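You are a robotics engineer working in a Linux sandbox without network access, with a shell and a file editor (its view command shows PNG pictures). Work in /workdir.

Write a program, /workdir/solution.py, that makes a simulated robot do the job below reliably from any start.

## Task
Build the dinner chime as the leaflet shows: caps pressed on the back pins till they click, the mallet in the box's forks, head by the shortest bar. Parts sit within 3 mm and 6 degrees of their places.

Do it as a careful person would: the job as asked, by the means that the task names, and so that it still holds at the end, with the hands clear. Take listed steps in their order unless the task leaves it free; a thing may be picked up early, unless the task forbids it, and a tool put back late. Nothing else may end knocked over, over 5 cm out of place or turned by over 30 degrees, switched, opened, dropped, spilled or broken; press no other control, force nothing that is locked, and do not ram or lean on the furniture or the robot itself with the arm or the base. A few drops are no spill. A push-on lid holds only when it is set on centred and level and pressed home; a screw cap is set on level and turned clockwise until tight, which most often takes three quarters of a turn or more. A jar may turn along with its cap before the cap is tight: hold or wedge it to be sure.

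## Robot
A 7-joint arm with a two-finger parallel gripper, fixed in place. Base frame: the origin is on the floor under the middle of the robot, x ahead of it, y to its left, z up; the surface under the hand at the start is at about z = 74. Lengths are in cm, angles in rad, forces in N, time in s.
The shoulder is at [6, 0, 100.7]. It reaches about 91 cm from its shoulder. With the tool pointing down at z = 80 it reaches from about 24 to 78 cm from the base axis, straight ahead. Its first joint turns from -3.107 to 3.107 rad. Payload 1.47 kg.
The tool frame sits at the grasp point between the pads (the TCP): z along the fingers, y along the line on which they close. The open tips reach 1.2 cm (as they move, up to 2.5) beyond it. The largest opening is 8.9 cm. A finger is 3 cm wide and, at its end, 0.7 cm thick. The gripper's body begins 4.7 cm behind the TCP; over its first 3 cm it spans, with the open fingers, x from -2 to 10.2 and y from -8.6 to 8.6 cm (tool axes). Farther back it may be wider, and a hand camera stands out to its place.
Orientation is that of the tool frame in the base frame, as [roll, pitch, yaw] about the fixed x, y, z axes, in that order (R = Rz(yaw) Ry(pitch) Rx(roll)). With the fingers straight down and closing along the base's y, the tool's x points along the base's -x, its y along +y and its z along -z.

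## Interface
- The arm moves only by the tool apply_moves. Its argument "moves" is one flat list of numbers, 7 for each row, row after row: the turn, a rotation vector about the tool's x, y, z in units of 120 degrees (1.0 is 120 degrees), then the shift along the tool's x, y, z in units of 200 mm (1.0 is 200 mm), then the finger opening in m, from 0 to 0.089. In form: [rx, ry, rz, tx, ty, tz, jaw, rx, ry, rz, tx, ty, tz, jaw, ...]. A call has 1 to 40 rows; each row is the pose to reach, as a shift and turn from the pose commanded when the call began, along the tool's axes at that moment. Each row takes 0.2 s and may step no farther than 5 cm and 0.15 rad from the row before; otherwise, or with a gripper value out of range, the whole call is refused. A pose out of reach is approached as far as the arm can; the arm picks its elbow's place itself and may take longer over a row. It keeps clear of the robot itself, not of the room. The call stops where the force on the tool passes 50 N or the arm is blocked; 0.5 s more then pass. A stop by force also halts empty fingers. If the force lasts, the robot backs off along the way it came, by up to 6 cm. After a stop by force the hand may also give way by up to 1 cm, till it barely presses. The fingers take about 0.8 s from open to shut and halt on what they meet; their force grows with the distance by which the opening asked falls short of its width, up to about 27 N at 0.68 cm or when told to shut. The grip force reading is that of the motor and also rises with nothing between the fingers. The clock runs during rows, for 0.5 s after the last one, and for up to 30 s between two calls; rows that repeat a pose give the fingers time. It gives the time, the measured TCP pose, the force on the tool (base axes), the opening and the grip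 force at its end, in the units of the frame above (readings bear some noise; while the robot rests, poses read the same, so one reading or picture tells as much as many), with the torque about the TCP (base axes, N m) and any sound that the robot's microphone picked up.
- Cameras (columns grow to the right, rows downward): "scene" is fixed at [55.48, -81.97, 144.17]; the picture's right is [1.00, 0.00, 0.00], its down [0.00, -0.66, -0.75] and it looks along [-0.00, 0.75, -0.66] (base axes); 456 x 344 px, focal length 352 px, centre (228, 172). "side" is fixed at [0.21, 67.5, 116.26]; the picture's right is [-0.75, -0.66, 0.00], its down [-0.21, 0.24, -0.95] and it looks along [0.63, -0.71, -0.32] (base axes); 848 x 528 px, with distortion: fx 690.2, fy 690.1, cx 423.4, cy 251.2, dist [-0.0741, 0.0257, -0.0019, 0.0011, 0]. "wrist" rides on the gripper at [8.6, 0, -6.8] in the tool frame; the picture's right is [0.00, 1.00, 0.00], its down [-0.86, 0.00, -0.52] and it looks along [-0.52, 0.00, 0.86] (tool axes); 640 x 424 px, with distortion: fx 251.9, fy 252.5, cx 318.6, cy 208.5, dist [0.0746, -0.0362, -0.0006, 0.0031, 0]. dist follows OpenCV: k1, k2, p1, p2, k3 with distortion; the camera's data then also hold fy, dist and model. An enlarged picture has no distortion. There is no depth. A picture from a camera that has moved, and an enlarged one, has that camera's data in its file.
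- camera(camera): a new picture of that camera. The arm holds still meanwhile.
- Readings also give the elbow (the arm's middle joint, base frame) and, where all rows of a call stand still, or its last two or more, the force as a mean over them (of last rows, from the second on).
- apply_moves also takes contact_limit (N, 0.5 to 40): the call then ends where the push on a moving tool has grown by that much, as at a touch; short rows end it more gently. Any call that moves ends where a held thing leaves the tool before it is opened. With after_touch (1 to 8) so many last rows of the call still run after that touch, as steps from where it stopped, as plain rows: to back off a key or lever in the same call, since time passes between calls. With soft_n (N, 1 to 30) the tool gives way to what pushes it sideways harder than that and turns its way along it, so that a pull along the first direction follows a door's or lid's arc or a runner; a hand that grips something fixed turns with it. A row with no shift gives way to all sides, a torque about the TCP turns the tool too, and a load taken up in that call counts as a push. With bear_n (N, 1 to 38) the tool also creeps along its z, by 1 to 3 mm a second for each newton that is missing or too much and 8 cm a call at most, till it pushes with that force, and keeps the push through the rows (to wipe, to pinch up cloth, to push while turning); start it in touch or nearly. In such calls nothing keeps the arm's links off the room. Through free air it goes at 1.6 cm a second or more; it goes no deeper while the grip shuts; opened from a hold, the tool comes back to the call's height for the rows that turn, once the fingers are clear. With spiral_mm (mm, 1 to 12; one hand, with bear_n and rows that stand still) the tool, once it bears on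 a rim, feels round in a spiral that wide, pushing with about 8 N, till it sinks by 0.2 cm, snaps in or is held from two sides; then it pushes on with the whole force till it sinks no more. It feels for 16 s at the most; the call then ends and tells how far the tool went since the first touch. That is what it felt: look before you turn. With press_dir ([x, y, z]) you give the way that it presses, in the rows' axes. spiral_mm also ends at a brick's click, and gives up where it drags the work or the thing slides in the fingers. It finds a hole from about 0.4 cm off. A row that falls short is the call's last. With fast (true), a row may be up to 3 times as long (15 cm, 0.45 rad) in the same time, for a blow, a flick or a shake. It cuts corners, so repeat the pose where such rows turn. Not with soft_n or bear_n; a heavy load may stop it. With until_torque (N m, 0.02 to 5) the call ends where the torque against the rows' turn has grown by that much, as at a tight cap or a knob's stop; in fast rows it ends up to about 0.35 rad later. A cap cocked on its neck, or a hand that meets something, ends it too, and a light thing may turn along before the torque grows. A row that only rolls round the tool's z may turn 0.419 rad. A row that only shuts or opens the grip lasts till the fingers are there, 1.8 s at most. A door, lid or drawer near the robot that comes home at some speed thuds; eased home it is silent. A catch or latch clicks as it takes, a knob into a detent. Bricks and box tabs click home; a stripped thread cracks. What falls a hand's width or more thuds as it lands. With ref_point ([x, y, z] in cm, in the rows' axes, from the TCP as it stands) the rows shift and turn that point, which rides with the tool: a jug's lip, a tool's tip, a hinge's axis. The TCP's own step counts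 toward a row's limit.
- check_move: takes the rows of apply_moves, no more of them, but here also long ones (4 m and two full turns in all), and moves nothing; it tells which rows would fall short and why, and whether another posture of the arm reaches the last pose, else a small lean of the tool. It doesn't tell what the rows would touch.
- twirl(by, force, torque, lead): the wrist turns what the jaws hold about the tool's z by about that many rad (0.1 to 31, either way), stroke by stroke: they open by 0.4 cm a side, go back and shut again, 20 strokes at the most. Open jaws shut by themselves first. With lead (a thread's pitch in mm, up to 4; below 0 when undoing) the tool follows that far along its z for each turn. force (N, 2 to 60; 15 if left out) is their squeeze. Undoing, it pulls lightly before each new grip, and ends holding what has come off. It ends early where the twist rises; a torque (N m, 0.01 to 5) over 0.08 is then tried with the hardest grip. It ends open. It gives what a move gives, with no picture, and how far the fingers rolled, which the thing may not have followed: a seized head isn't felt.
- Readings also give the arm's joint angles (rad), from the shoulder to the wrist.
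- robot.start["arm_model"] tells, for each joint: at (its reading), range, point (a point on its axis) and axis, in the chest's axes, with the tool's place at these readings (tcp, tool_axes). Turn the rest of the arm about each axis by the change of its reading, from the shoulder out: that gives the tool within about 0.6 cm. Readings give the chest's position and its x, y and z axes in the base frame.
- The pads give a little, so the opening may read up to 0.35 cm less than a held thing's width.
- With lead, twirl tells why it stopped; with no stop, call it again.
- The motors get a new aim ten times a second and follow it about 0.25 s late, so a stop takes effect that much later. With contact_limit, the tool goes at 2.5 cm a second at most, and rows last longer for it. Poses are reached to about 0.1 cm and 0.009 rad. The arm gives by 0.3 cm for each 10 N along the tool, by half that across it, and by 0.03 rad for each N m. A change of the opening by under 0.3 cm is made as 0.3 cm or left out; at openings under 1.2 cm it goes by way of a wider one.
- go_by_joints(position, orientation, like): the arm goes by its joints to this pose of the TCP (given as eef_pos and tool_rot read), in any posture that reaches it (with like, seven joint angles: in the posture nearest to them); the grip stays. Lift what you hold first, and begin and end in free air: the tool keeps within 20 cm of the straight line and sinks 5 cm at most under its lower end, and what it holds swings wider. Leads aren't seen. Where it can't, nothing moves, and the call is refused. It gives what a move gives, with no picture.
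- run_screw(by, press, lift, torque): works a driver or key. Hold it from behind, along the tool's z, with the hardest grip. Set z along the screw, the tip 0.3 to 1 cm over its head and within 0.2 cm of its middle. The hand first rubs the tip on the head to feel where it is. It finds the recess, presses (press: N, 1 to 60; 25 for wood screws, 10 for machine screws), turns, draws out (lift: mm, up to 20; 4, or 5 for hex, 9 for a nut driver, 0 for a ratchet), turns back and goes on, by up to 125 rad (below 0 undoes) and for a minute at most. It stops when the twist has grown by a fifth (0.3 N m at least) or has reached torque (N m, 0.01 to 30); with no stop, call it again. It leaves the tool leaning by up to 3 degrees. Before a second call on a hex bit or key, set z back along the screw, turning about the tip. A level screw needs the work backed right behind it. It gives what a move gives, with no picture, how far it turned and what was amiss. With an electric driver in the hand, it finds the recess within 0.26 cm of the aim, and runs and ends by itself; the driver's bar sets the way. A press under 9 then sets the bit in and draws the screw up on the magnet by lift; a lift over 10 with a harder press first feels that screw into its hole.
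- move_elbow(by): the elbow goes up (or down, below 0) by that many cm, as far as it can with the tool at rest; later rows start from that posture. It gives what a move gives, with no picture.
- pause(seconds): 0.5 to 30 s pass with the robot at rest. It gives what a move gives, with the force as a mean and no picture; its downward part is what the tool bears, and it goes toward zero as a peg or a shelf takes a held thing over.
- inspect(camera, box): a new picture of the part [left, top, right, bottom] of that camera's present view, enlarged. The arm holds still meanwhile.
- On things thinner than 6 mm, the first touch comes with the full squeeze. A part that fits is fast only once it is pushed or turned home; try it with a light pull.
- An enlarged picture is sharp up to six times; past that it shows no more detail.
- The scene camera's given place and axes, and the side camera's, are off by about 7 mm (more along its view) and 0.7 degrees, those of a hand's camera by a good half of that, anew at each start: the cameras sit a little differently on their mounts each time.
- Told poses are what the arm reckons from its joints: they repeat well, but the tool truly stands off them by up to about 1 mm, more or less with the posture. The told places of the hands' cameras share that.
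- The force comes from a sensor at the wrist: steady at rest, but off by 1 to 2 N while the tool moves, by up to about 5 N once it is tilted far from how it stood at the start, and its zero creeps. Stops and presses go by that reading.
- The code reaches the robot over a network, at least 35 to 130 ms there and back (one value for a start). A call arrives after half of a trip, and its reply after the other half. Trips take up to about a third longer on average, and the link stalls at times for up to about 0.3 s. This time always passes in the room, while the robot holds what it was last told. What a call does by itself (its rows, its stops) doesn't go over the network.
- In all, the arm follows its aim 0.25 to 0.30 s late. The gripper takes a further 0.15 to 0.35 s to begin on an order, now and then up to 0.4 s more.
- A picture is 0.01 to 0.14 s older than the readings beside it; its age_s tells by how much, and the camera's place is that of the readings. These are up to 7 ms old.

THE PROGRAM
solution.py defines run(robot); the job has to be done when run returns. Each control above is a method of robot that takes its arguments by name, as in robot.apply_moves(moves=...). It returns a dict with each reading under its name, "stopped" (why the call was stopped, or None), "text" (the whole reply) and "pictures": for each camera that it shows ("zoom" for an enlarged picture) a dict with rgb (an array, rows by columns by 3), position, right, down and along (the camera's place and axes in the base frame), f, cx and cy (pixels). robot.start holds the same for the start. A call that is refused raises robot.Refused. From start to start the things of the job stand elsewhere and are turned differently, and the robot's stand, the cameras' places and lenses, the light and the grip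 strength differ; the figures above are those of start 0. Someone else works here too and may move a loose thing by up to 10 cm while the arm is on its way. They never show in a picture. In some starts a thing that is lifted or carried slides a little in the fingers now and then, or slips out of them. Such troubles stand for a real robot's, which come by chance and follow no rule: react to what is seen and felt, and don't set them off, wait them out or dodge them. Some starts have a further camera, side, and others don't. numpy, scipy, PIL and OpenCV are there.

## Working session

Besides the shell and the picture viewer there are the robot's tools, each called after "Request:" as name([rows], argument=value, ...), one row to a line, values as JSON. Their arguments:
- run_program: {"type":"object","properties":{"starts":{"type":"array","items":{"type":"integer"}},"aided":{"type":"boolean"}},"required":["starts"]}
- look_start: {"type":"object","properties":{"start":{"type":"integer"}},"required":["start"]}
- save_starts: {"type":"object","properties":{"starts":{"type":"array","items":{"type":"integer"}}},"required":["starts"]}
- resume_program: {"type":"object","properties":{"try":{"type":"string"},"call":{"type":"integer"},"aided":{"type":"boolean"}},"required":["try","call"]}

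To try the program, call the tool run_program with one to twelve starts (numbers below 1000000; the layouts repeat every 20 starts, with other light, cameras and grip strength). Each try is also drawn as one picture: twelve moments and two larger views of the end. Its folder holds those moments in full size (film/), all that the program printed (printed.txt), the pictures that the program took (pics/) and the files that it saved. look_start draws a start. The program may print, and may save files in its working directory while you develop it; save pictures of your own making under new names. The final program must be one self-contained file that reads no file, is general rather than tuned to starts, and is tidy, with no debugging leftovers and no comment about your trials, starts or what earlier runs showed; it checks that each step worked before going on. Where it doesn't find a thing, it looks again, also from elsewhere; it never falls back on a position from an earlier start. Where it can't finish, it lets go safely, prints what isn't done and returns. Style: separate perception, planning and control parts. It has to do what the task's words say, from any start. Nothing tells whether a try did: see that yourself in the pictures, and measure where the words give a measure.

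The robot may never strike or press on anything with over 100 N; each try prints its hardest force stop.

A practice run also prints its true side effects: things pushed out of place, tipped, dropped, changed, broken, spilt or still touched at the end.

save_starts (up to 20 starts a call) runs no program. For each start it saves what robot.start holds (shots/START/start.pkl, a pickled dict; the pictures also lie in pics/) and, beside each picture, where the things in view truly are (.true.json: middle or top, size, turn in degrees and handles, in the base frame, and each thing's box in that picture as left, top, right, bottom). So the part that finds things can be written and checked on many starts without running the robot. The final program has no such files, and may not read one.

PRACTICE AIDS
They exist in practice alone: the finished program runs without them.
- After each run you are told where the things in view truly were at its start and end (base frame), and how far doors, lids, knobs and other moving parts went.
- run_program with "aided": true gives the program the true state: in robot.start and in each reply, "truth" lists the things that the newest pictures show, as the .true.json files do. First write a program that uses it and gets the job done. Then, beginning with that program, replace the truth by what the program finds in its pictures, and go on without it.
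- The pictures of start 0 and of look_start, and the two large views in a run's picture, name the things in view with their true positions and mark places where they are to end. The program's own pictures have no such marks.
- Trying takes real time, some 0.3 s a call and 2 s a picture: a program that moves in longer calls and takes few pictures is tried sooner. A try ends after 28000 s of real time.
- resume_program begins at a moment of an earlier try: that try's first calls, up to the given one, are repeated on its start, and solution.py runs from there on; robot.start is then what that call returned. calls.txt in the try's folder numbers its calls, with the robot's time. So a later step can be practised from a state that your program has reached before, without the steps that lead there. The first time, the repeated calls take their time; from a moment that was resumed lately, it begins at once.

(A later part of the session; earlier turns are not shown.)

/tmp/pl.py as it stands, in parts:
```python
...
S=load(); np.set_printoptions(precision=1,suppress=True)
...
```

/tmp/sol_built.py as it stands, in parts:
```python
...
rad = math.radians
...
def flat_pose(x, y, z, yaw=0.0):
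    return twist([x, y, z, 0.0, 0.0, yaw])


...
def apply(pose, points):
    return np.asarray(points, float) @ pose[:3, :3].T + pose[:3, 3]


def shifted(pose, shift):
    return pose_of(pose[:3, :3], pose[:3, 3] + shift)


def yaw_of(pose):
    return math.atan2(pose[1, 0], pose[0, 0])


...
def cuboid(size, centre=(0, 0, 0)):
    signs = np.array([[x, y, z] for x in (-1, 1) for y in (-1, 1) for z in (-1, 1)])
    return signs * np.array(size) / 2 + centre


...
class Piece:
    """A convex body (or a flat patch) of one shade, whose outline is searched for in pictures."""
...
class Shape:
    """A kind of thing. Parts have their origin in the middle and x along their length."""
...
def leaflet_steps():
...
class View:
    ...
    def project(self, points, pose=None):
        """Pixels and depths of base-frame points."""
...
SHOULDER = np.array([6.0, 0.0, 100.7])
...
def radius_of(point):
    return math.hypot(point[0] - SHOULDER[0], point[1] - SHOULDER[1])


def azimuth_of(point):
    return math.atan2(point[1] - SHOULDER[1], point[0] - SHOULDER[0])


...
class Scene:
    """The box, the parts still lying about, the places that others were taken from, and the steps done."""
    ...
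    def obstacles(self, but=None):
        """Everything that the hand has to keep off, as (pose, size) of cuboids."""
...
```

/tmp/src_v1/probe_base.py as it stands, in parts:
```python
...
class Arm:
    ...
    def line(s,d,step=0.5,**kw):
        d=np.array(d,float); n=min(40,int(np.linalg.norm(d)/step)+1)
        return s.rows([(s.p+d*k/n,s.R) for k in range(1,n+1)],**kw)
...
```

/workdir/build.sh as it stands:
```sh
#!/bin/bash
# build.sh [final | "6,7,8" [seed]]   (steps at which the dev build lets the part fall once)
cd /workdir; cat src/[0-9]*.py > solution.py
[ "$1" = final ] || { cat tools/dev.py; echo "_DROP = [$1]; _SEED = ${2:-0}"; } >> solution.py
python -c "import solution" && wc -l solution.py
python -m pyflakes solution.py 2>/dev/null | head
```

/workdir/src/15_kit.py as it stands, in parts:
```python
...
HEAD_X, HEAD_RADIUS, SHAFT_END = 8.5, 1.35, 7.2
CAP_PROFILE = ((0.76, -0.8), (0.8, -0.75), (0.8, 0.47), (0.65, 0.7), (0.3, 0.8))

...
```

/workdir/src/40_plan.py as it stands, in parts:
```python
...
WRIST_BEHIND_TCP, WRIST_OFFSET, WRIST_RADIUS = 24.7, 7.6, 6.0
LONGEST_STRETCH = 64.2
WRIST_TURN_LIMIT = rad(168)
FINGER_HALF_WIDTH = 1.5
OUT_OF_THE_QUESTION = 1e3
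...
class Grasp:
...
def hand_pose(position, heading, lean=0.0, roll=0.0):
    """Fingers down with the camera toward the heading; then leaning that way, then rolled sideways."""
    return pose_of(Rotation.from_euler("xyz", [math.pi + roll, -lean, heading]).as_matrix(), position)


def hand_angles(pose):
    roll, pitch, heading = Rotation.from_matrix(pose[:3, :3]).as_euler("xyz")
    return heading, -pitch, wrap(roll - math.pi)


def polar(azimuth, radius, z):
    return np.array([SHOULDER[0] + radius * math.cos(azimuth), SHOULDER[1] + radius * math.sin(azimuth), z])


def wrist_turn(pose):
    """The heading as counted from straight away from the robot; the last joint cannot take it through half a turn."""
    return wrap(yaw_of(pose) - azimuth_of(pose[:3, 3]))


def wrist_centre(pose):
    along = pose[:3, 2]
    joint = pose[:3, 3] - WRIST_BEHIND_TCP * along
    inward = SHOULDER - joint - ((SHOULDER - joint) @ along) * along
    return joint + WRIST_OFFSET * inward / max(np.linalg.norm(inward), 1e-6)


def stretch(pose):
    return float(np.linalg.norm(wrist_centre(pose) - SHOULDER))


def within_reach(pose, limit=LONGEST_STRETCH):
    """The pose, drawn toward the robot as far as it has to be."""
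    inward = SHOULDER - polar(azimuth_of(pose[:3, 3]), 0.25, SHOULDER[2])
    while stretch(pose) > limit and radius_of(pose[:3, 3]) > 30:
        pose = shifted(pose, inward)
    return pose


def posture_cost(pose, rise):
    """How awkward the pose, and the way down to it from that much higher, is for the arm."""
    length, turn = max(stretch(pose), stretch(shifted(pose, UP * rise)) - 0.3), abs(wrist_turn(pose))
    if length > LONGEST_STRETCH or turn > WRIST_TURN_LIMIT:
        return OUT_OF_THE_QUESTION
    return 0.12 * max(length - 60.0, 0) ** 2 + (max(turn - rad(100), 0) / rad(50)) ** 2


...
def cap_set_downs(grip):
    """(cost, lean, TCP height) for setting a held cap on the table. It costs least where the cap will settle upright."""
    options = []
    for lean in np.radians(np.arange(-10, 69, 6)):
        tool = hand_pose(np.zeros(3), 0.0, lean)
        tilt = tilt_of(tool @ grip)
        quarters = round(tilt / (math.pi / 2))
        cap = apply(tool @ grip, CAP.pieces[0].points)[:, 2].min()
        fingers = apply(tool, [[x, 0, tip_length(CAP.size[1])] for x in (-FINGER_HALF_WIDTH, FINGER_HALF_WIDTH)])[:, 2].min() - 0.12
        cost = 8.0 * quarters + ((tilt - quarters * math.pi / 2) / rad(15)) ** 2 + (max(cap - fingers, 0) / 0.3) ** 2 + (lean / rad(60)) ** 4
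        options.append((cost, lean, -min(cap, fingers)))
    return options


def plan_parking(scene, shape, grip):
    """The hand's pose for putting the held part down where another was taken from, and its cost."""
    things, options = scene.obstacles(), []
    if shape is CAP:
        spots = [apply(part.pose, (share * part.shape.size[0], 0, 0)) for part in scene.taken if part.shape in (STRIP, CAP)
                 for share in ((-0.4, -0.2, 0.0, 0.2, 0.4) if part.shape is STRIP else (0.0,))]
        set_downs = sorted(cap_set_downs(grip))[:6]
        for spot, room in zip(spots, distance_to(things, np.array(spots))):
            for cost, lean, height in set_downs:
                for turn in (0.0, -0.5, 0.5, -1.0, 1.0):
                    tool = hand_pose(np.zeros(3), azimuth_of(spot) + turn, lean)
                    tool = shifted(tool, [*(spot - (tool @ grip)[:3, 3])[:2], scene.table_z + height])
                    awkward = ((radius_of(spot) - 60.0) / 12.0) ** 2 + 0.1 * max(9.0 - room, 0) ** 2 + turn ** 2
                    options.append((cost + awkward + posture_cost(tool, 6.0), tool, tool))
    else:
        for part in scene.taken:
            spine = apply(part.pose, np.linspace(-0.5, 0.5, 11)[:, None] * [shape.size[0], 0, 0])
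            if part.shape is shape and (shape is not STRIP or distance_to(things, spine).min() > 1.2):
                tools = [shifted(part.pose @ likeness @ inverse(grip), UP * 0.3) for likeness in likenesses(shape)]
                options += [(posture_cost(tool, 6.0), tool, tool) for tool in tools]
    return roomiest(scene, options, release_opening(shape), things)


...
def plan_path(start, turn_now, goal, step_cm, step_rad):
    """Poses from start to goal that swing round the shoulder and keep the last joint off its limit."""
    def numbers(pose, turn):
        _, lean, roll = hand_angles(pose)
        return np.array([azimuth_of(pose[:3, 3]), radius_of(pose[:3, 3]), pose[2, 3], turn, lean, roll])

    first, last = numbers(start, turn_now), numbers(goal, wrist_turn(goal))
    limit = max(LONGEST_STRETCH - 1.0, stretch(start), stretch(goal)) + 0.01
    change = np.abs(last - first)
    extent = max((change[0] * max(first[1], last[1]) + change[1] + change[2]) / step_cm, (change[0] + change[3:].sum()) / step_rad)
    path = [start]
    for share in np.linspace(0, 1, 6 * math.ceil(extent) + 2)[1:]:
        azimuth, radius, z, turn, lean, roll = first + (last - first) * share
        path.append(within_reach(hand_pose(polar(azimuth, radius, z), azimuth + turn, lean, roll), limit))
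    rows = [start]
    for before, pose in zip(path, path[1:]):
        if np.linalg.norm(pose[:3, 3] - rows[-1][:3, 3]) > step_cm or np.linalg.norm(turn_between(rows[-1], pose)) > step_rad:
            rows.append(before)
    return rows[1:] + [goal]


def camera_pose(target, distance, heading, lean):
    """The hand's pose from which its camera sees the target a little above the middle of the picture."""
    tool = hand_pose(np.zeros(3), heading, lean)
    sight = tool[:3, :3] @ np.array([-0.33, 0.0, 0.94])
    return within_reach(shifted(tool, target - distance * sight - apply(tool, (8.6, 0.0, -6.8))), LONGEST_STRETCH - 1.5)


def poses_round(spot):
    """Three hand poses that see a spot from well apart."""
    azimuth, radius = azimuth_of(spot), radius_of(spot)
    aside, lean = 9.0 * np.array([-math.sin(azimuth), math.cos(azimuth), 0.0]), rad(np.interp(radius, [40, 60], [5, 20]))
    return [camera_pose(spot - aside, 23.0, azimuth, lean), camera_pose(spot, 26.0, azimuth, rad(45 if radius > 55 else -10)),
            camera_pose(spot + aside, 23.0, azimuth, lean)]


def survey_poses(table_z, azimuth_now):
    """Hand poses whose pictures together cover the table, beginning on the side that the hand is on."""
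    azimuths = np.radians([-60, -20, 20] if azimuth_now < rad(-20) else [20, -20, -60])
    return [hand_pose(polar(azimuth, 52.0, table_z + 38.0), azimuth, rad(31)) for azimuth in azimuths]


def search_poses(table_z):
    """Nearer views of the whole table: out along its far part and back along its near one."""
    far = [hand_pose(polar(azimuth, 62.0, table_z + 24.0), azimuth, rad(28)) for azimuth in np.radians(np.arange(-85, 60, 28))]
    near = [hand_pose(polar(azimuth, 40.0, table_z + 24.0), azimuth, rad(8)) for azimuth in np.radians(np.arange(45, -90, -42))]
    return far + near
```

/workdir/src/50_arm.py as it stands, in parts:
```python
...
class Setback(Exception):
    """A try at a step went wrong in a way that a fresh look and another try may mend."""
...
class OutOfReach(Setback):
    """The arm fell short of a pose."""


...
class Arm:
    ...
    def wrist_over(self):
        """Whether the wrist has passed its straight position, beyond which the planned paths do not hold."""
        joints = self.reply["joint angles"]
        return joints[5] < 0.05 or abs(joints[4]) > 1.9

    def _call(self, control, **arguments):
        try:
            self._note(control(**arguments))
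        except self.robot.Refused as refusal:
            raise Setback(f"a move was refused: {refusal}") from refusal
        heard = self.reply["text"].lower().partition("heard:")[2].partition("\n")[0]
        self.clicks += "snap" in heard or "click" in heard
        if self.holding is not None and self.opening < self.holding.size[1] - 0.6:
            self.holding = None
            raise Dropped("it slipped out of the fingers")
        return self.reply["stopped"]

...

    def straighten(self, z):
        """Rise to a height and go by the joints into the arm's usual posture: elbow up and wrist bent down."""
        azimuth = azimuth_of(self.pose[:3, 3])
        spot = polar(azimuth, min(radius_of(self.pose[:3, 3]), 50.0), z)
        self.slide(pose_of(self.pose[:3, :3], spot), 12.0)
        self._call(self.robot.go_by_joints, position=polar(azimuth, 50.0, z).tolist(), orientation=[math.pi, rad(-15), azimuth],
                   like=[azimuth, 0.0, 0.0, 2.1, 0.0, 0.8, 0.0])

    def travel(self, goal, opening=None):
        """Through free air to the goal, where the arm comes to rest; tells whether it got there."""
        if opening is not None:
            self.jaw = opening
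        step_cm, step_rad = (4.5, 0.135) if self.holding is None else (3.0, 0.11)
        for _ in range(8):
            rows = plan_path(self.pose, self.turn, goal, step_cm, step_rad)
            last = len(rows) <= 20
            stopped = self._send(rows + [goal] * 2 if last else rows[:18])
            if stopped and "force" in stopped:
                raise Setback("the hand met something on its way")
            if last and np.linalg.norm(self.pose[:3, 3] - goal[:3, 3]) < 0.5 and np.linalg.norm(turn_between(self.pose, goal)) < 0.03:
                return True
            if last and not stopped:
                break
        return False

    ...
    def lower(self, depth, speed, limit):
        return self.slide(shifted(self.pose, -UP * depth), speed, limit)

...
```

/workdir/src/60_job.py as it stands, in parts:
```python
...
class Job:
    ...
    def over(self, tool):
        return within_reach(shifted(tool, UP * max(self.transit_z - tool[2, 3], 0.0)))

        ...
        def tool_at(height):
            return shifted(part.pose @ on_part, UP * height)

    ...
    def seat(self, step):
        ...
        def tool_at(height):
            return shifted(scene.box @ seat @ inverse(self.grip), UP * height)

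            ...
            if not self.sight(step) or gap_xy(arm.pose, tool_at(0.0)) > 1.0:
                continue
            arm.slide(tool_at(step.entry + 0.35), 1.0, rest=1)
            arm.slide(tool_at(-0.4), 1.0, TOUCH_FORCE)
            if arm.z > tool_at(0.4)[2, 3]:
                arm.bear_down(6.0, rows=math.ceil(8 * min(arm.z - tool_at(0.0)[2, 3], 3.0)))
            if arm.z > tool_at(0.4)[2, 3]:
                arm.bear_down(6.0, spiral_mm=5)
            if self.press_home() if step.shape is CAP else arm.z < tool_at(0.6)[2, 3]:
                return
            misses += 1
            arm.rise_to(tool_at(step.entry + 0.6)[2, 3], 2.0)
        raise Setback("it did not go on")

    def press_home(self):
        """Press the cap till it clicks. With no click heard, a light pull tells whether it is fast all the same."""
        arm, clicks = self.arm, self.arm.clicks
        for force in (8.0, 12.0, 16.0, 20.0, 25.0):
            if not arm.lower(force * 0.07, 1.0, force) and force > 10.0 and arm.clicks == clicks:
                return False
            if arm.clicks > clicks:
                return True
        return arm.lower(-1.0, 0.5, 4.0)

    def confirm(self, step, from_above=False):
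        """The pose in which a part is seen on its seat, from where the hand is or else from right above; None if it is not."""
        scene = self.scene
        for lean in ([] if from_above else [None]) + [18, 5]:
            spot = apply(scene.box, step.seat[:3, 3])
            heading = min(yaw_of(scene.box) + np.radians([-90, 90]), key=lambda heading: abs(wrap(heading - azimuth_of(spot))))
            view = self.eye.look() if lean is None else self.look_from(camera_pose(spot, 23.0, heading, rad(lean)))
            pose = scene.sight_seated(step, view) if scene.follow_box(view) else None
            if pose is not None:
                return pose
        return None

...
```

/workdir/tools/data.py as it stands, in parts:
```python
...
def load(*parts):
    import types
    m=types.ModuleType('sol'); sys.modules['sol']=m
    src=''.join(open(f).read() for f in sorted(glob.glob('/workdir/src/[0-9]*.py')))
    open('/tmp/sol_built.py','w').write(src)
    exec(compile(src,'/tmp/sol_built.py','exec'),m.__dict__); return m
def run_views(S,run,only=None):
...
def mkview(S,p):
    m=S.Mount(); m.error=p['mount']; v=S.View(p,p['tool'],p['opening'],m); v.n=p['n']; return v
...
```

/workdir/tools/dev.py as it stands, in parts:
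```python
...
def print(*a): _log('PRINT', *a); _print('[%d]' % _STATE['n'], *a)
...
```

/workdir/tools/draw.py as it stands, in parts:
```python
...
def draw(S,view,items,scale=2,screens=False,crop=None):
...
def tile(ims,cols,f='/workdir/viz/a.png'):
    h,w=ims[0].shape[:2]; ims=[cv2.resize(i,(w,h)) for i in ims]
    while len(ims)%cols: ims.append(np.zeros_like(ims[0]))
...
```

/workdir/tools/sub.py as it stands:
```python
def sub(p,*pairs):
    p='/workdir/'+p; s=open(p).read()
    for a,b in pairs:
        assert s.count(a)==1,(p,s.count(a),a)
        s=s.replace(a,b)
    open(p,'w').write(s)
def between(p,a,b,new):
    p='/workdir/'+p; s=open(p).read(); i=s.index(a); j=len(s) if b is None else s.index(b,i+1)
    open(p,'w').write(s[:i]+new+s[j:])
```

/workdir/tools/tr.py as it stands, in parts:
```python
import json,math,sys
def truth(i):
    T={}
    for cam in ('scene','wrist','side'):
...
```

```bash
cd /workdir && cat > /tmp/e.py <<'E'
from sub import *
sub('src/15_kit.py',('CAP_PROFILE = ((0.76, -0.8), (0.8, -0.75), (0.8, 0.47), (0.65, 0.7), (0.3, 0.8))','CAP_PROFILE = ((0.8, -0.8), (0.8, 0.5), (0.6, 0.8))'))
sub('src/40_plan.py',
('LONGEST_STRETCH = 64.2\n','UPPER_ARM, FOREARM, FOREARM_KINK = 29.8, 35.1, 0.22\nLONGEST_STRETCH = 64.2\nLEAST_BEND = 0.2\n'),
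('''def within_reach(''','''def wrist_bend(pose):
    """How far the tool points down from, or aside of, the forearm's line. Near and below 0 the wrist may flip over."""
    centre = wrist_centre(pose)
    length = min(np.linalg.norm(centre - SHOULDER), LONGEST_STRETCH)
    under_elbow = math.acos((length ** 2 + FOREARM ** 2 - UPPER_ARM ** 2) / (2 * length * FOREARM))
    dip = math.atan2(SHOULDER[2] - centre[2], radius_of(centre)) + under_elbow + FOREARM_KINK
    _, aside, up = Rotation.from_euler("yz", [dip, azimuth_of(centre)]).as_matrix().T @ pose[:3, 2]
    return 0.6 * abs(aside) - up


def within_reach('''),
('''    if length > LONGEST_STRETCH or turn > WRIST_TURN_LIMIT:
        return OUT_OF_THE_QUESTION
    return 0.12 * max(length - 60.0, 0) ** 2 + (max(turn - rad(100), 0) / rad(50)) ** 2
''','''    bend = wrist_bend(pose)
    if length > LONGEST_STRETCH or turn > WRIST_TURN_LIMIT or bend < LEAST_BEND:
        return OUT_OF_THE_QUESTION
    return 0.12 * max(length - 60.0, 0) ** 2 + (max(turn - rad(100), 0) / rad(50)) ** 2 + (max(0.4 - bend, 0) / 0.2) ** 2
'''),
('for turn in (0.0, -0.5, 0.5, -1.0, 1.0):','for turn in (0.0, -0.8, 0.8, -1.3, 1.3, -1.8, 1.8):'),
('''0.1 * max(9.0 - room, 0) ** 2 + turn ** 2''','''0.1 * max(9.0 - room, 0) ** 2 + 0.2 * turn ** 2'''),
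('((radius_of(spot) - 60.0) / 12.0) ** 2','((radius_of(spot) - 54.0) / 14.0) ** 2'),
('np.radians(np.arange(-10, 69, 6))','np.radians(np.arange(-20, 71, 6))'),
('''    first, last = numbers(start, turn_now), numbers(goal, wrist_turn(goal))
    limit = max(LONGEST_STRETCH - 1.0, stretch(start), stretch(goal)) + 0.01
    change = np.abs(last - first)
    extent = max((change[0] * max(first[1], last[1]) + change[1] + change[2]) / step_cm, (change[0] + change[3:].sum()) / step_rad)
    path = [start]
    for share in np.linspace(0, 1, 6 * math.ceil(extent) + 2)[1:]:
        azimuth, radius, z, turn, lean, roll = first + (last - first) * share
        path.append(within_reach(hand_pose(polar(azimuth, radius, z), azimuth + turn, lean, roll), limit))
    rows = [start]
    for before, pose in zip(path, path[1:]):
''','''    def sweep(first, last):
        change = np.abs(last - first)
        extent = max((change[0] * max(first[1], last[1]) + change[1] + change[2]) / step_cm, (change[0] + change[3:].sum()) / step_rad)
        return [within_reach(hand_pose(polar(azimuth, radius, z), azimuth + turn, lean, roll), limit)
                for azimuth, radius, z, turn, lean, roll in np.linspace(first, last, 6 * math.ceil(extent) + 2)[1:]]

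    limit = max(LONGEST_STRETCH - 1.0, stretch(start), stretch(goal)) + 0.01
    ends = numbers(start, turn_now), numbers(goal, wrist_turn(goal))
    path = sweep(*ends)
    if min(map(wrist_bend, path[::4])) < min(LEAST_BEND, wrist_bend(start), wrist_bend(goal)) - 0.03:
        upright = [end * [1, 1, 1, 1, 0, 1] for end in ends]
        path = sweep(ends[0], upright[0]) + sweep(*upright) + sweep(upright[1], ends[1])
    rows = [start]
    for before, pose in zip([start] + path, path):
'''),
('keep the last joint off its limit."""','keep the wrist bent and its last joint off its limit."""'),
('''    return within_reach(shifted(tool, target - distance * sight - apply(tool, (8.6, 0.0, -6.8))), LONGEST_STRETCH - 1.5)
''','''    tool = within_reach(shifted(tool, target - distance * sight - apply(tool, (8.6, 0.0, -6.8))), LONGEST_STRETCH - 1.5)
    return tool if wrist_bend(tool) > LEAST_BEND + 0.1 or lean < 0 else camera_pose(target, distance, heading, lean - rad(3))
'''))
between('src/40_plan.py','def poses_round','def survey_poses','''def poses_round(spot):
    """Three hand poses that see a spot from well apart."""
    azimuth, radius = azimuth_of(spot), radius_of(spot)
    frame, lean = flat_pose(*spot, azimuth), rad(np.interp(radius, [40, 70], [5, 26]))
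    offsets = ((2.0, -9.0, 0.0), (-9.0 if radius > 45 else 10.0, 0.0, 0.0), (2.0, 9.0, 0.0))
    return [camera_pose(target, 23.0, azimuth, lean) for target in apply(frame, offsets)]


''')
between('src/50_arm.py','    def straighten','    def travel','''    def straighten(self, z):
        """Rise to a height and go by the joints into the arm's usual posture, with the elbow up and the wrist bent down."""
        azimuth = azimuth_of(self.pose[:3, 3])
        self.travel(hand_pose(polar(azimuth, 50.0, z), yaw_of(self.pose), rad(10)))
        for height in (z, z + 10.0) if self.z > z - 6.0 else ():
            with suppress(OutOfReach):
                self._call(self.robot.go_by_joints, position=polar(azimuth, 50.0, height).tolist(),
                           orientation=[math.pi, rad(-15), azimuth], like=[azimuth, 0.0, 0.0, 2.1, 0.0, 0.8, 0.0])
                return

''')
sub('src/50_arm.py',('raise Setback(f"a move was refused','raise OutOfReach(f"a move was refused'),
('return joints[5] < 0.05 or abs(joints[4]) > 1.9','return joints[5] < -0.1 or abs(joints[4]) > 2.2'),
('"""The arm fell short of a pose."""','"""The arm cannot get to a pose."""'))
between('src/60_job.py','    def press_home','    def confirm','''    def press_home(self, seated_z):
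        """Press the cap till it clicks. With no click heard, a light pull tells whether it is fast all the same."""
        arm, clicks = self.arm, self.arm.clicks
        for force in (8.0, 12.0, 16.0, 20.0, 25.0, 25.0):
            arm.lower(force * 0.06, 1.0, force)
            if arm.clicks > clicks:
                return True
            if not -0.7 < arm.z - seated_z < 0.7:
                break
        return arm.lower(-1.0, 0.5, 4.0)

''')
sub('src/60_job.py',('self.press_home() if','self.press_home(tool_at(0.0)[2, 3]) if'))
E
PYTHONPATH=tools python /tmp/e.py && ./build.sh "6,7,8,9" 1 && cat > /tmp/a.py <<'E'
import sys; sys.path.insert(0,'/workdir/tools')
from data import *; S=load(); rad=S.rad
for z in (77,87):
  for turn in (0,45,75,100):
    print(z,turn,[next((l for l in range(-20,80,2) if S.wrist_bend(S.hand_pose(S.polar(0,r,z),rad(turn),rad(l)))<0.2),99) for r in (25,30,40,50,60,70,80)])
print([round(S.wrist_bend(p),2) for p in S.survey_poses(74,0)[:1]+S.search_poses(74)[4:7]])
for r in (30,45,60,75,85): print(r,[(round(np.degrees(S.hand_angles(p)[1])),round(S.radius_of(p[:3,3])),round(p[2,3])) for p in S.poses_round(S.polar(0,r,75))])
E
python /tmp/a.py; python /tmp/pl.py 2>&1 | tail -25
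```

```text
1929 solution.py
77 0 [8, 8, 10, 16, 20, 28, 38]
77 45 [99, 24, 28, 42, 56, 70, 99]
77 75 [99, 99, 99, 99, 99, 99, 99]
77 100 [99, 99, 99, 99, 99, 99, 99]
2 1s strip:NONE (array([ 49. , -67.1,  77.2]), array([-45.,  36.,   0.]), 59.79522369292637)
4 2s strip c2.1 l-8 r-0 t-56 x-1.5 w3.0 s32.2 | cap c2.5 l42 r0 t-9 x-1.0 w2.9 s63.3
12 1s strip c6.0 l38 r-3 t42 x2.0 w3.0 s63.7
13 1s cap c2.9 l42 r0 t7 x-1.0 w2.9 s63.9
14 3s strip c2.5 l-8 r0 t49 x-1.5 w3.0 s53.5
15 1s mallet c3.7 l29 r-12 t66 x1.0 w2.4 s63.3Traceback (most recent call last):
  File "/tmp/a.py", line 5, in <module>
    print(z,turn,[next((l for l in range(-20,80,2) if S.wrist_bend(S.hand_pose(S.polar(0,r,z),rad(turn),rad(l)))<0.2),99) for r in (25,30,40,50,60,70,80)])
                  ~~~~^^^^^^^^^^^^^^^^^^^^^^^^^^^^^^^^^^^^^^^^^^^^^^^^^^^^^^^^^^^^^^^^^^^^^^^^^^^^^^^^^^^^^^^^^^^^^^^^^^^
  File "/tmp/a.py", line 5, in <genexpr>
    print(z,turn,[next((l for l in range(-20,80,2) if S.wrist_bend(S.hand_pose(S.polar(0,r,z),rad(turn),rad(l)))<0.2),99) for r in (25,30,40,50,60,70,80)])
                                                      ~~~~~~~~~~~~^^^^^^^^^^^^^^^^^^^^^^^^^^^^^^^^^^^^^^^^^^^^^^
  File "/tmp/sol_built.py", line 1023, in wrist_bend
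    under_elbow = math.acos((length ** 2 + FOREARM ** 2 - UPPER_ARM ** 2) / (2 * length * FOREARM))
ValueError: math domain error
```

```bash
cd /workdir && cat > /tmp/e.py <<'E'
from sub import *
sub('src/40_plan.py',
('LEAST_BEND = 0.2\n','EASY_BEND, LEAST_BEND = 0.25, -0.05\n'),
('length = min(np.linalg.norm(centre - SHOULDER), LONGEST_STRETCH)','length = np.clip(np.linalg.norm(centre - SHOULDER), 10.0, LONGEST_STRETCH)'),
('(max(0.4 - bend, 0) / 0.2) ** 2','(max(EASY_BEND - bend, 0) / 0.2) ** 2'),
('min(LEAST_BEND, wrist_bend(start), wrist_bend(goal)) - 0.03','min(EASY_BEND, wrist_bend(start), wrist_bend(goal)) - 0.03'),
('wrist_bend(tool) > LEAST_BEND + 0.1','wrist_bend(tool) > EASY_BEND'))
E
PYTHONPATH=tools python /tmp/e.py && ./build.sh "6,7,8,9" 1 && python /tmp/a.py; python /tmp/pl.py 2>&1 | tail -25
```

```text
1929 solution.py
77 0 [8, 8, 10, 16, 20, 28, 38]
77 45 [99, 24, 28, 42, 56, 70, 99]
77 75 [99, 99, 99, 99, 99, 99, 99]
77 100 [99, 99, 99, 99, 99, 99, 99]
87 0 [38, 32, 24, 26, 28, 34, 42]
87 45 [99, 99, 99, 99, 74, 76, 99]
87 75 [99, 99, 99, 99, 99, 99, 99]
87 100 [99, 99, 99, 99, 99, 99, 99]
[np.float64(0.7), np.float64(0.48), np.float64(0.48), np.float64(0.82)]
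30 [(5, 31, 90), (5, 38, 90), (5, 31, 90)]
45 [(9, 45, 90), (9, 52, 90), (9, 45, 90)]
60 [(19, 57, 89), (19, 45, 89), (19, 57, 89)]
75 [(26, 70, 88), (26, 59, 88), (26, 70, 88)]
85 [(26, 80, 88), (26, 69, 88), (26, 80, 88)]
2 1s strip:NONE (array([ 49. , -67.1,  77.2]), array([-45.,  36.,   0.]), 59.79522369292637)
4 2s strip c2.1 l-8 r-0 t-56 x-1.5 w3.0 s32.2 | cap c2.3 l42 r0 t6 x-1.0 w2.9 s63.2
12 1s strip c6.0 l38 r-3 t42 x2.0 w3.0 s63.7
13 1s cap c2.6 l48 r0 t-8 x-1.0 w2.9 s62.8
14 3s strip c2.5 l-8 r0 t49 x-1.5 w3.0 s53.5
15 1s mallet c3.7 l29 r-12 t66 x1.0 w2.4 s63.3
```

```bash
cd /workdir && cat > /tmp/fv.py <<'E'
import sys,pickle; sys.path.insert(0,'/workdir/tools')
from data import *; from draw import *
S=load(); P=run_views(S,'016_start45',lambda p:p['n'] in (179,182,185,188,190,529)); ims=[]
for p in P:
    v=mkview(S,p); sc=S.Scene(S.leaflet_steps()); sc.box=p['box']
    things=sc.obstacles()[1:3]
    sh=[(S.Shape('x',s,[S.Piece(S.cuboid(s),'',0.15)]),T) for T,s in things]
    v.screens=[]
    if p['zoom']: im=draw(S,v,sh,1)
    else:
        u,w=v.project(things[0][0][None,:3,3])[0][0].astype(int); im=draw(S,v,sh,3,crop=(max(u-106,0),max(w-70,0),u+106,w+70))
    ims.append(cv2.resize(np.clip(im*1.5,0,255).astype(np.uint8),(480,318)))
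tile(ims,3)
E
python /tmp/fv.py
```

```text
(no output)
```

View /workdir/viz/a.png

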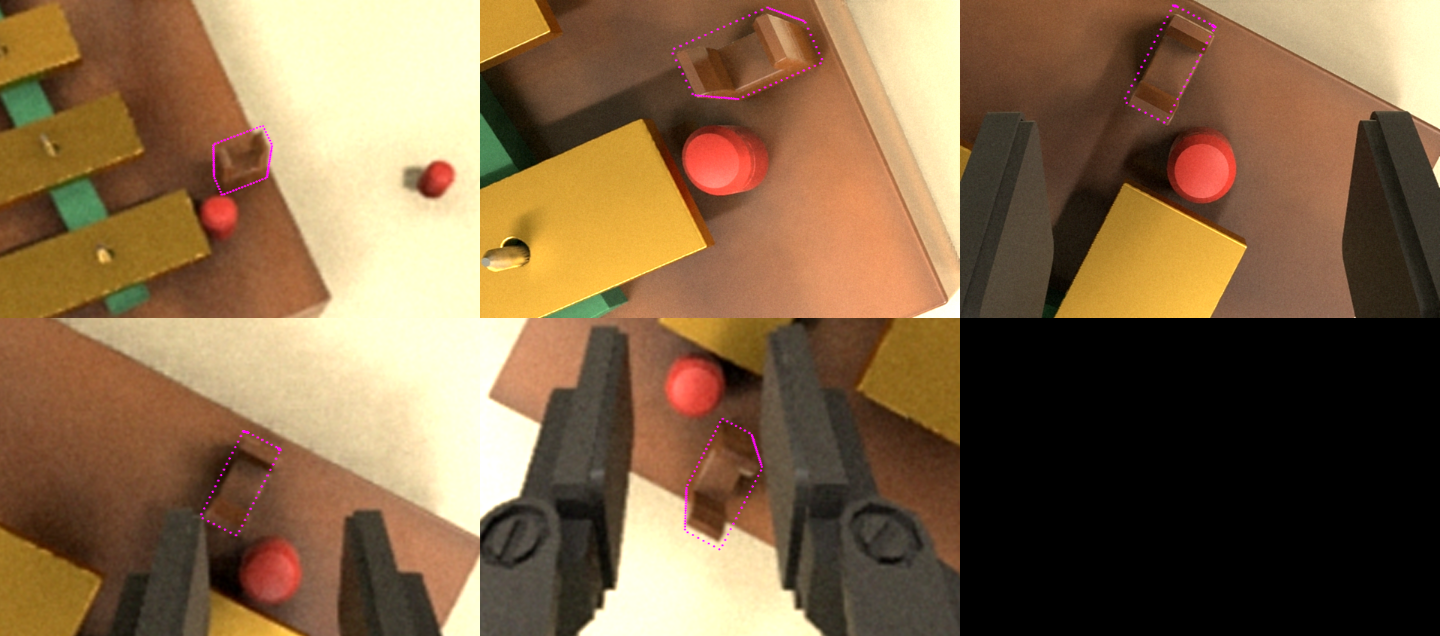

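```bash
cd /workdir && ls && wc -l src/*.py && cat build.sh && cat src/10_model.py src/15_kit.py
```

```text
build.sh
pics
runs
shots
solution.py
src
start0
tools
viz
   91 src/10_model.py
  121 src/15_kit.py
  260 src/20_view.py
  189 src/25_detect.py
   93 src/27_stray.py
  187 src/30_scene.py
  335 src/40_plan.py
  159 src/50_arm.py
  398 src/60_job.py
   54 src/probe_base.py
 1887 total
#!/bin/bash
# build.sh [final | "6,7,8" [seed]]   (steps at which the dev build lets the part fall once)
cd /workdir; cat src/[0-9]*.py > solution.py
[ "$1" = final ] || { cat tools/dev.py; echo "_DROP = [$1]; _SEED = ${2:-0}"; } >> solution.py
python -c "import solution" && wc -l solution.py
python -m pyflakes solution.py 2>/dev/null | head
"""Build the dinner chime: strips on the pin rows, bars on the pins, caps on the back pins, mallet in the forks.

Parts of this file: geometry, the kit's shapes, perception, planning, control, and the job itself.
Lengths are in cm and angles in rad; poses are 4 x 4 matrices in the base frame.
"""
import math
from contextlib import suppress
from copy import copy
from dataclasses import dataclass, field, replace
from itertools import product

import cv2
import numpy as np
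from scipy import ndimage
from scipy.spatial.transform import Rotation

rad = math.radians

# ---------------------------------------------------------------------------------------------------------------------
# Geometry
# ---------------------------------------------------------------------------------------------------------------------

UP = np.array([0.0, 0.0, 1.0])


def wrap(angle):
    return (angle + math.pi) % (2 * math.pi) - math.pi


def pose_of(rotation, position):
    pose = np.eye(4)
    pose[:3, :3] = rotation
    pose[:3, 3] = position
    return pose


def twist(six):
    """The pose made of a shift (first three) and a rotation vector (last three)."""
    return pose_of(cv2.Rodrigues(np.array(six[3:], float))[0], six[:3])


def flat_pose(x, y, z, yaw=0.0):
    return twist([x, y, z, 0.0, 0.0, yaw])


def inverse(pose):
    return pose_of(pose[:3, :3].T, -pose[:3, :3].T @ pose[:3, 3])


def apply(pose, points):
    return np.asarray(points, float) @ pose[:3, :3].T + pose[:3, 3]


def shifted(pose, shift):
    return pose_of(pose[:3, :3], pose[:3, 3] + shift)


def yaw_of(pose):
    return math.atan2(pose[1, 0], pose[0, 0])


def tilt_of(pose):
    return math.acos(np.clip(pose[2, 2], -1, 1))


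def turn_between(a, b):
    return Rotation.from_matrix(a[:3, :3].T @ b[:3, :3]).as_rotvec()


def unit(vector):
    return vector / max(np.linalg.norm(vector), 1e-9)


def gap_xy(a, b):
    return math.hypot(a[0, 3] - b[0, 3], a[1, 3] - b[1, 3])


def cuboid(size, centre=(0, 0, 0)):
    signs = np.array([[x, y, z] for x in (-1, 1) for y in (-1, 1) for z in (-1, 1)])
    return signs * np.array(size) / 2 + centre


def ring(radius, centre=(0, 0, 0), count=20):
    angles = np.arange(count) * 2 * math.pi / count
    return np.column_stack([radius * np.cos(angles), radius * np.sin(angles), np.zeros(count)]) + centre


def ball(radius, centre):
    return np.vstack([ring(radius * math.cos(a), np.add(centre, UP * radius * math.sin(a)), 24)
                      for a in np.linspace(-1.45, 1.45, 13)])


# ---------------------------------------------------------------------------------------------------------------------
# The kit and the hand
# ---------------------------------------------------------------------------------------------------------------------

TABLE_Z = 74.0
BOX_SIZE = (27.0, 25.0, 4.0)
BOX_HEIGHT = 4.4
PIN_HEIGHT = 2.7
BAR_LENGTHS = (19.0, 17.0, 15.0, 13.0)
BAR_XS = (-8.4, -2.8, 2.8, 8.4)
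BAR_ROW_Y = 1.5
BAR_HOLE_SHARE = 0.276
SOUND_HOLE_RADIUS = 1.1
RACK_HEIGHT = 1.4
MALLET_SEAT = (0.03, -10.92, 1.92)
FORK_XS = (-6.47, 6.03)
HEAD_X, HEAD_RADIUS, SHAFT_END = 8.5, 1.35, 7.2
CAP_PROFILE = ((0.8, -0.8), (0.8, 0.5), (0.6, 0.8))


@dataclass(eq=False)
class Piece:
    """A convex body (or a flat patch) of one shade, whose outline is searched for in pictures."""
    points: np.ndarray
    shade: str
    spacing: float
    top_only: bool = False
    layer: int = 0          # hides the pieces of its own layer and of those under it


@dataclass(eq=False)
class Shape:
    """A kind of thing. Parts have their origin in the middle and x along their length."""
    kind: str
    size: tuple
    pieces: list
    holes: tuple = ()
    play: float = 0.0       # how far its pieces may be off their places


def cylinder_along_x(radius, start, end):
    return np.vstack([ring(radius, (0, 0, x), 16)[:, [2, 0, 1]] for x in (start, end)])


BOX = Shape("box", BOX_SIZE,
            [Piece(cuboid(BOX_SIZE, (0, 0, -BOX_SIZE[2] / 2)), "wood", 0.5, top_only=True, layer=-1)]
            + [Piece(ring(SOUND_HOLE_RADIUS, (x, BAR_ROW_Y, 0), 24), "hole", 0.3) for x in BAR_XS])
STRIP = Shape("strip", (21.0, 1.75, 1.0), [Piece(cuboid((21.0, 1.75, 1.0)), "green", 0.25)], (-8.44, -2.81, 2.81, 8.44))
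BARS = [Shape("bar", (length, 3.2, 0.6), [Piece(cuboid((length, 3.2, 0.6)), "brass", 0.25)],
              (-BAR_HOLE_SHARE * length, BAR_HOLE_SHARE * length)) for length in BAR_LENGTHS]
CAP = Shape("cap", (1.6, 1.6, 1.6), [Piece(np.vstack([ring(radius, (0, 0, z)) for radius, z in CAP_PROFILE]), "red", 0.12)])
MALLET = Shape("mallet", (19.7, 1.1, 1.1),
               [Piece(cylinder_along_x(0.55, -9.85, SHAFT_END), "tan", 0.3), Piece(ball(HEAD_RADIUS, (HEAD_X, 0, 0)), "dark", 0.15)])


def pin_xy(column, back):
    """Where a pin stands on the box. The box's origin is the middle of its top, with y toward the back."""
    return BAR_XS[column], BAR_ROW_Y + (1 if back else -1) * BAR_HOLE_SHARE * BAR_LENGTHS[column]


@dataclass(eq=False)
class Step:
    """One part of the leaflet's build, with its seat in the box's frame."""
    name: str
    shape: Shape
    seat: np.ndarray
    entry: float            # how far over its seat the part first meets a pin or fork


def leaflet_steps():
    steps = []
    for back, name in ((True, "back"), (False, "front")):
        (x0, y0), (x1, y1) = pin_xy(0, back), pin_xy(3, back)
        seat = flat_pose((x0 + x1) / 2, (y0 + y1) / 2, 0.5, math.atan2(y1 - y0, x1 - x0))
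        steps.append(Step(f"{name} cushion strip", STRIP, seat, PIN_HEIGHT))
    names = ("longest", "long", "short", "shortest")
    for name, bar, x in zip(names, BARS, BAR_XS):
        steps.append(Step(f"{name} bar", bar, flat_pose(x, BAR_ROW_Y, 1.3, math.pi / 2), PIN_HEIGHT - 1.0))
    for column, name in enumerate(names):
        steps.append(Step(f"cap of the {name} bar", CAP, flat_pose(*pin_xy(column, True), 2.6), PIN_HEIGHT - 1.8))
    return steps + [Step("mallet", MALLET, flat_pose(*MALLET_SEAT), 1.25)]


def assembly(steps):
    """The box with the parts of these steps on it, as one shape."""
    layers = {"strip": 1, "bar": 2, "cap": 3, "mallet": 3}
    parts = [Piece(apply(step.seat, piece.points), piece.shade, 3 * piece.spacing, layer=layers[step.shape.kind])
             for step in steps for piece in step.shape.pieces]
    return Shape("box", BOX_SIZE, BOX.pieces + parts, play=0.12)


def likenesses(shape):
    """The turns about its upright axis that leave a part as it was."""
    count = {"cap": 24, "mallet": 1}.get(shape.kind, 2)
    return [flat_pose(0, 0, 0, 2 * math.pi * k / count) for k in range(count)]


def envelope(shape, pose, margin=0.25):
    """Convex bodies that hold a part with some margin."""
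    bounds = [(piece.points.min(axis=0), piece.points.max(axis=0)) for piece in shape.pieces]
    return [apply(pose, cuboid(high - low + 2 * margin, (high + low) / 2)) for low, high in bounds]


def tip_length(opening):
    """How far the finger tips reach beyond the TCP."""
    return float(np.interp(opening, [0.0, 1.8, 3.0, 4.2, 6.0, 8.9], [2.46, 2.54, 2.5, 2.4, 2.13, 1.25]))


def finger_hulls(opening):
    """Convex bodies, in the tool frame, that hold all that the hand camera sees of the two fingers."""
    tip, inner = tip_length(opening), opening / 2
    hulls = []
    for side in (-1, 1):
        pad = [[x, side * y, z] for x in (-1.75, 1.75)
               for y, z in ((inner - 0.1, tip + 0.1), (inner + 0.95, tip + 0.1), (inner - 0.1, tip - 6.5), (inner + 1.6, tip - 4.5))]
        links = [[x, side * y, z] for x in (-2.0, 2.0)
                 for y, z in ((inner + 0.1, tip - 4.2), (inner + 2.0, tip - 4.0), (inner - 0.2, tip - 7.5), (7.5, -5.5), (0.0, -6.0))]
        hulls += [np.array(pad), np.array(links)]
    return hulls
```

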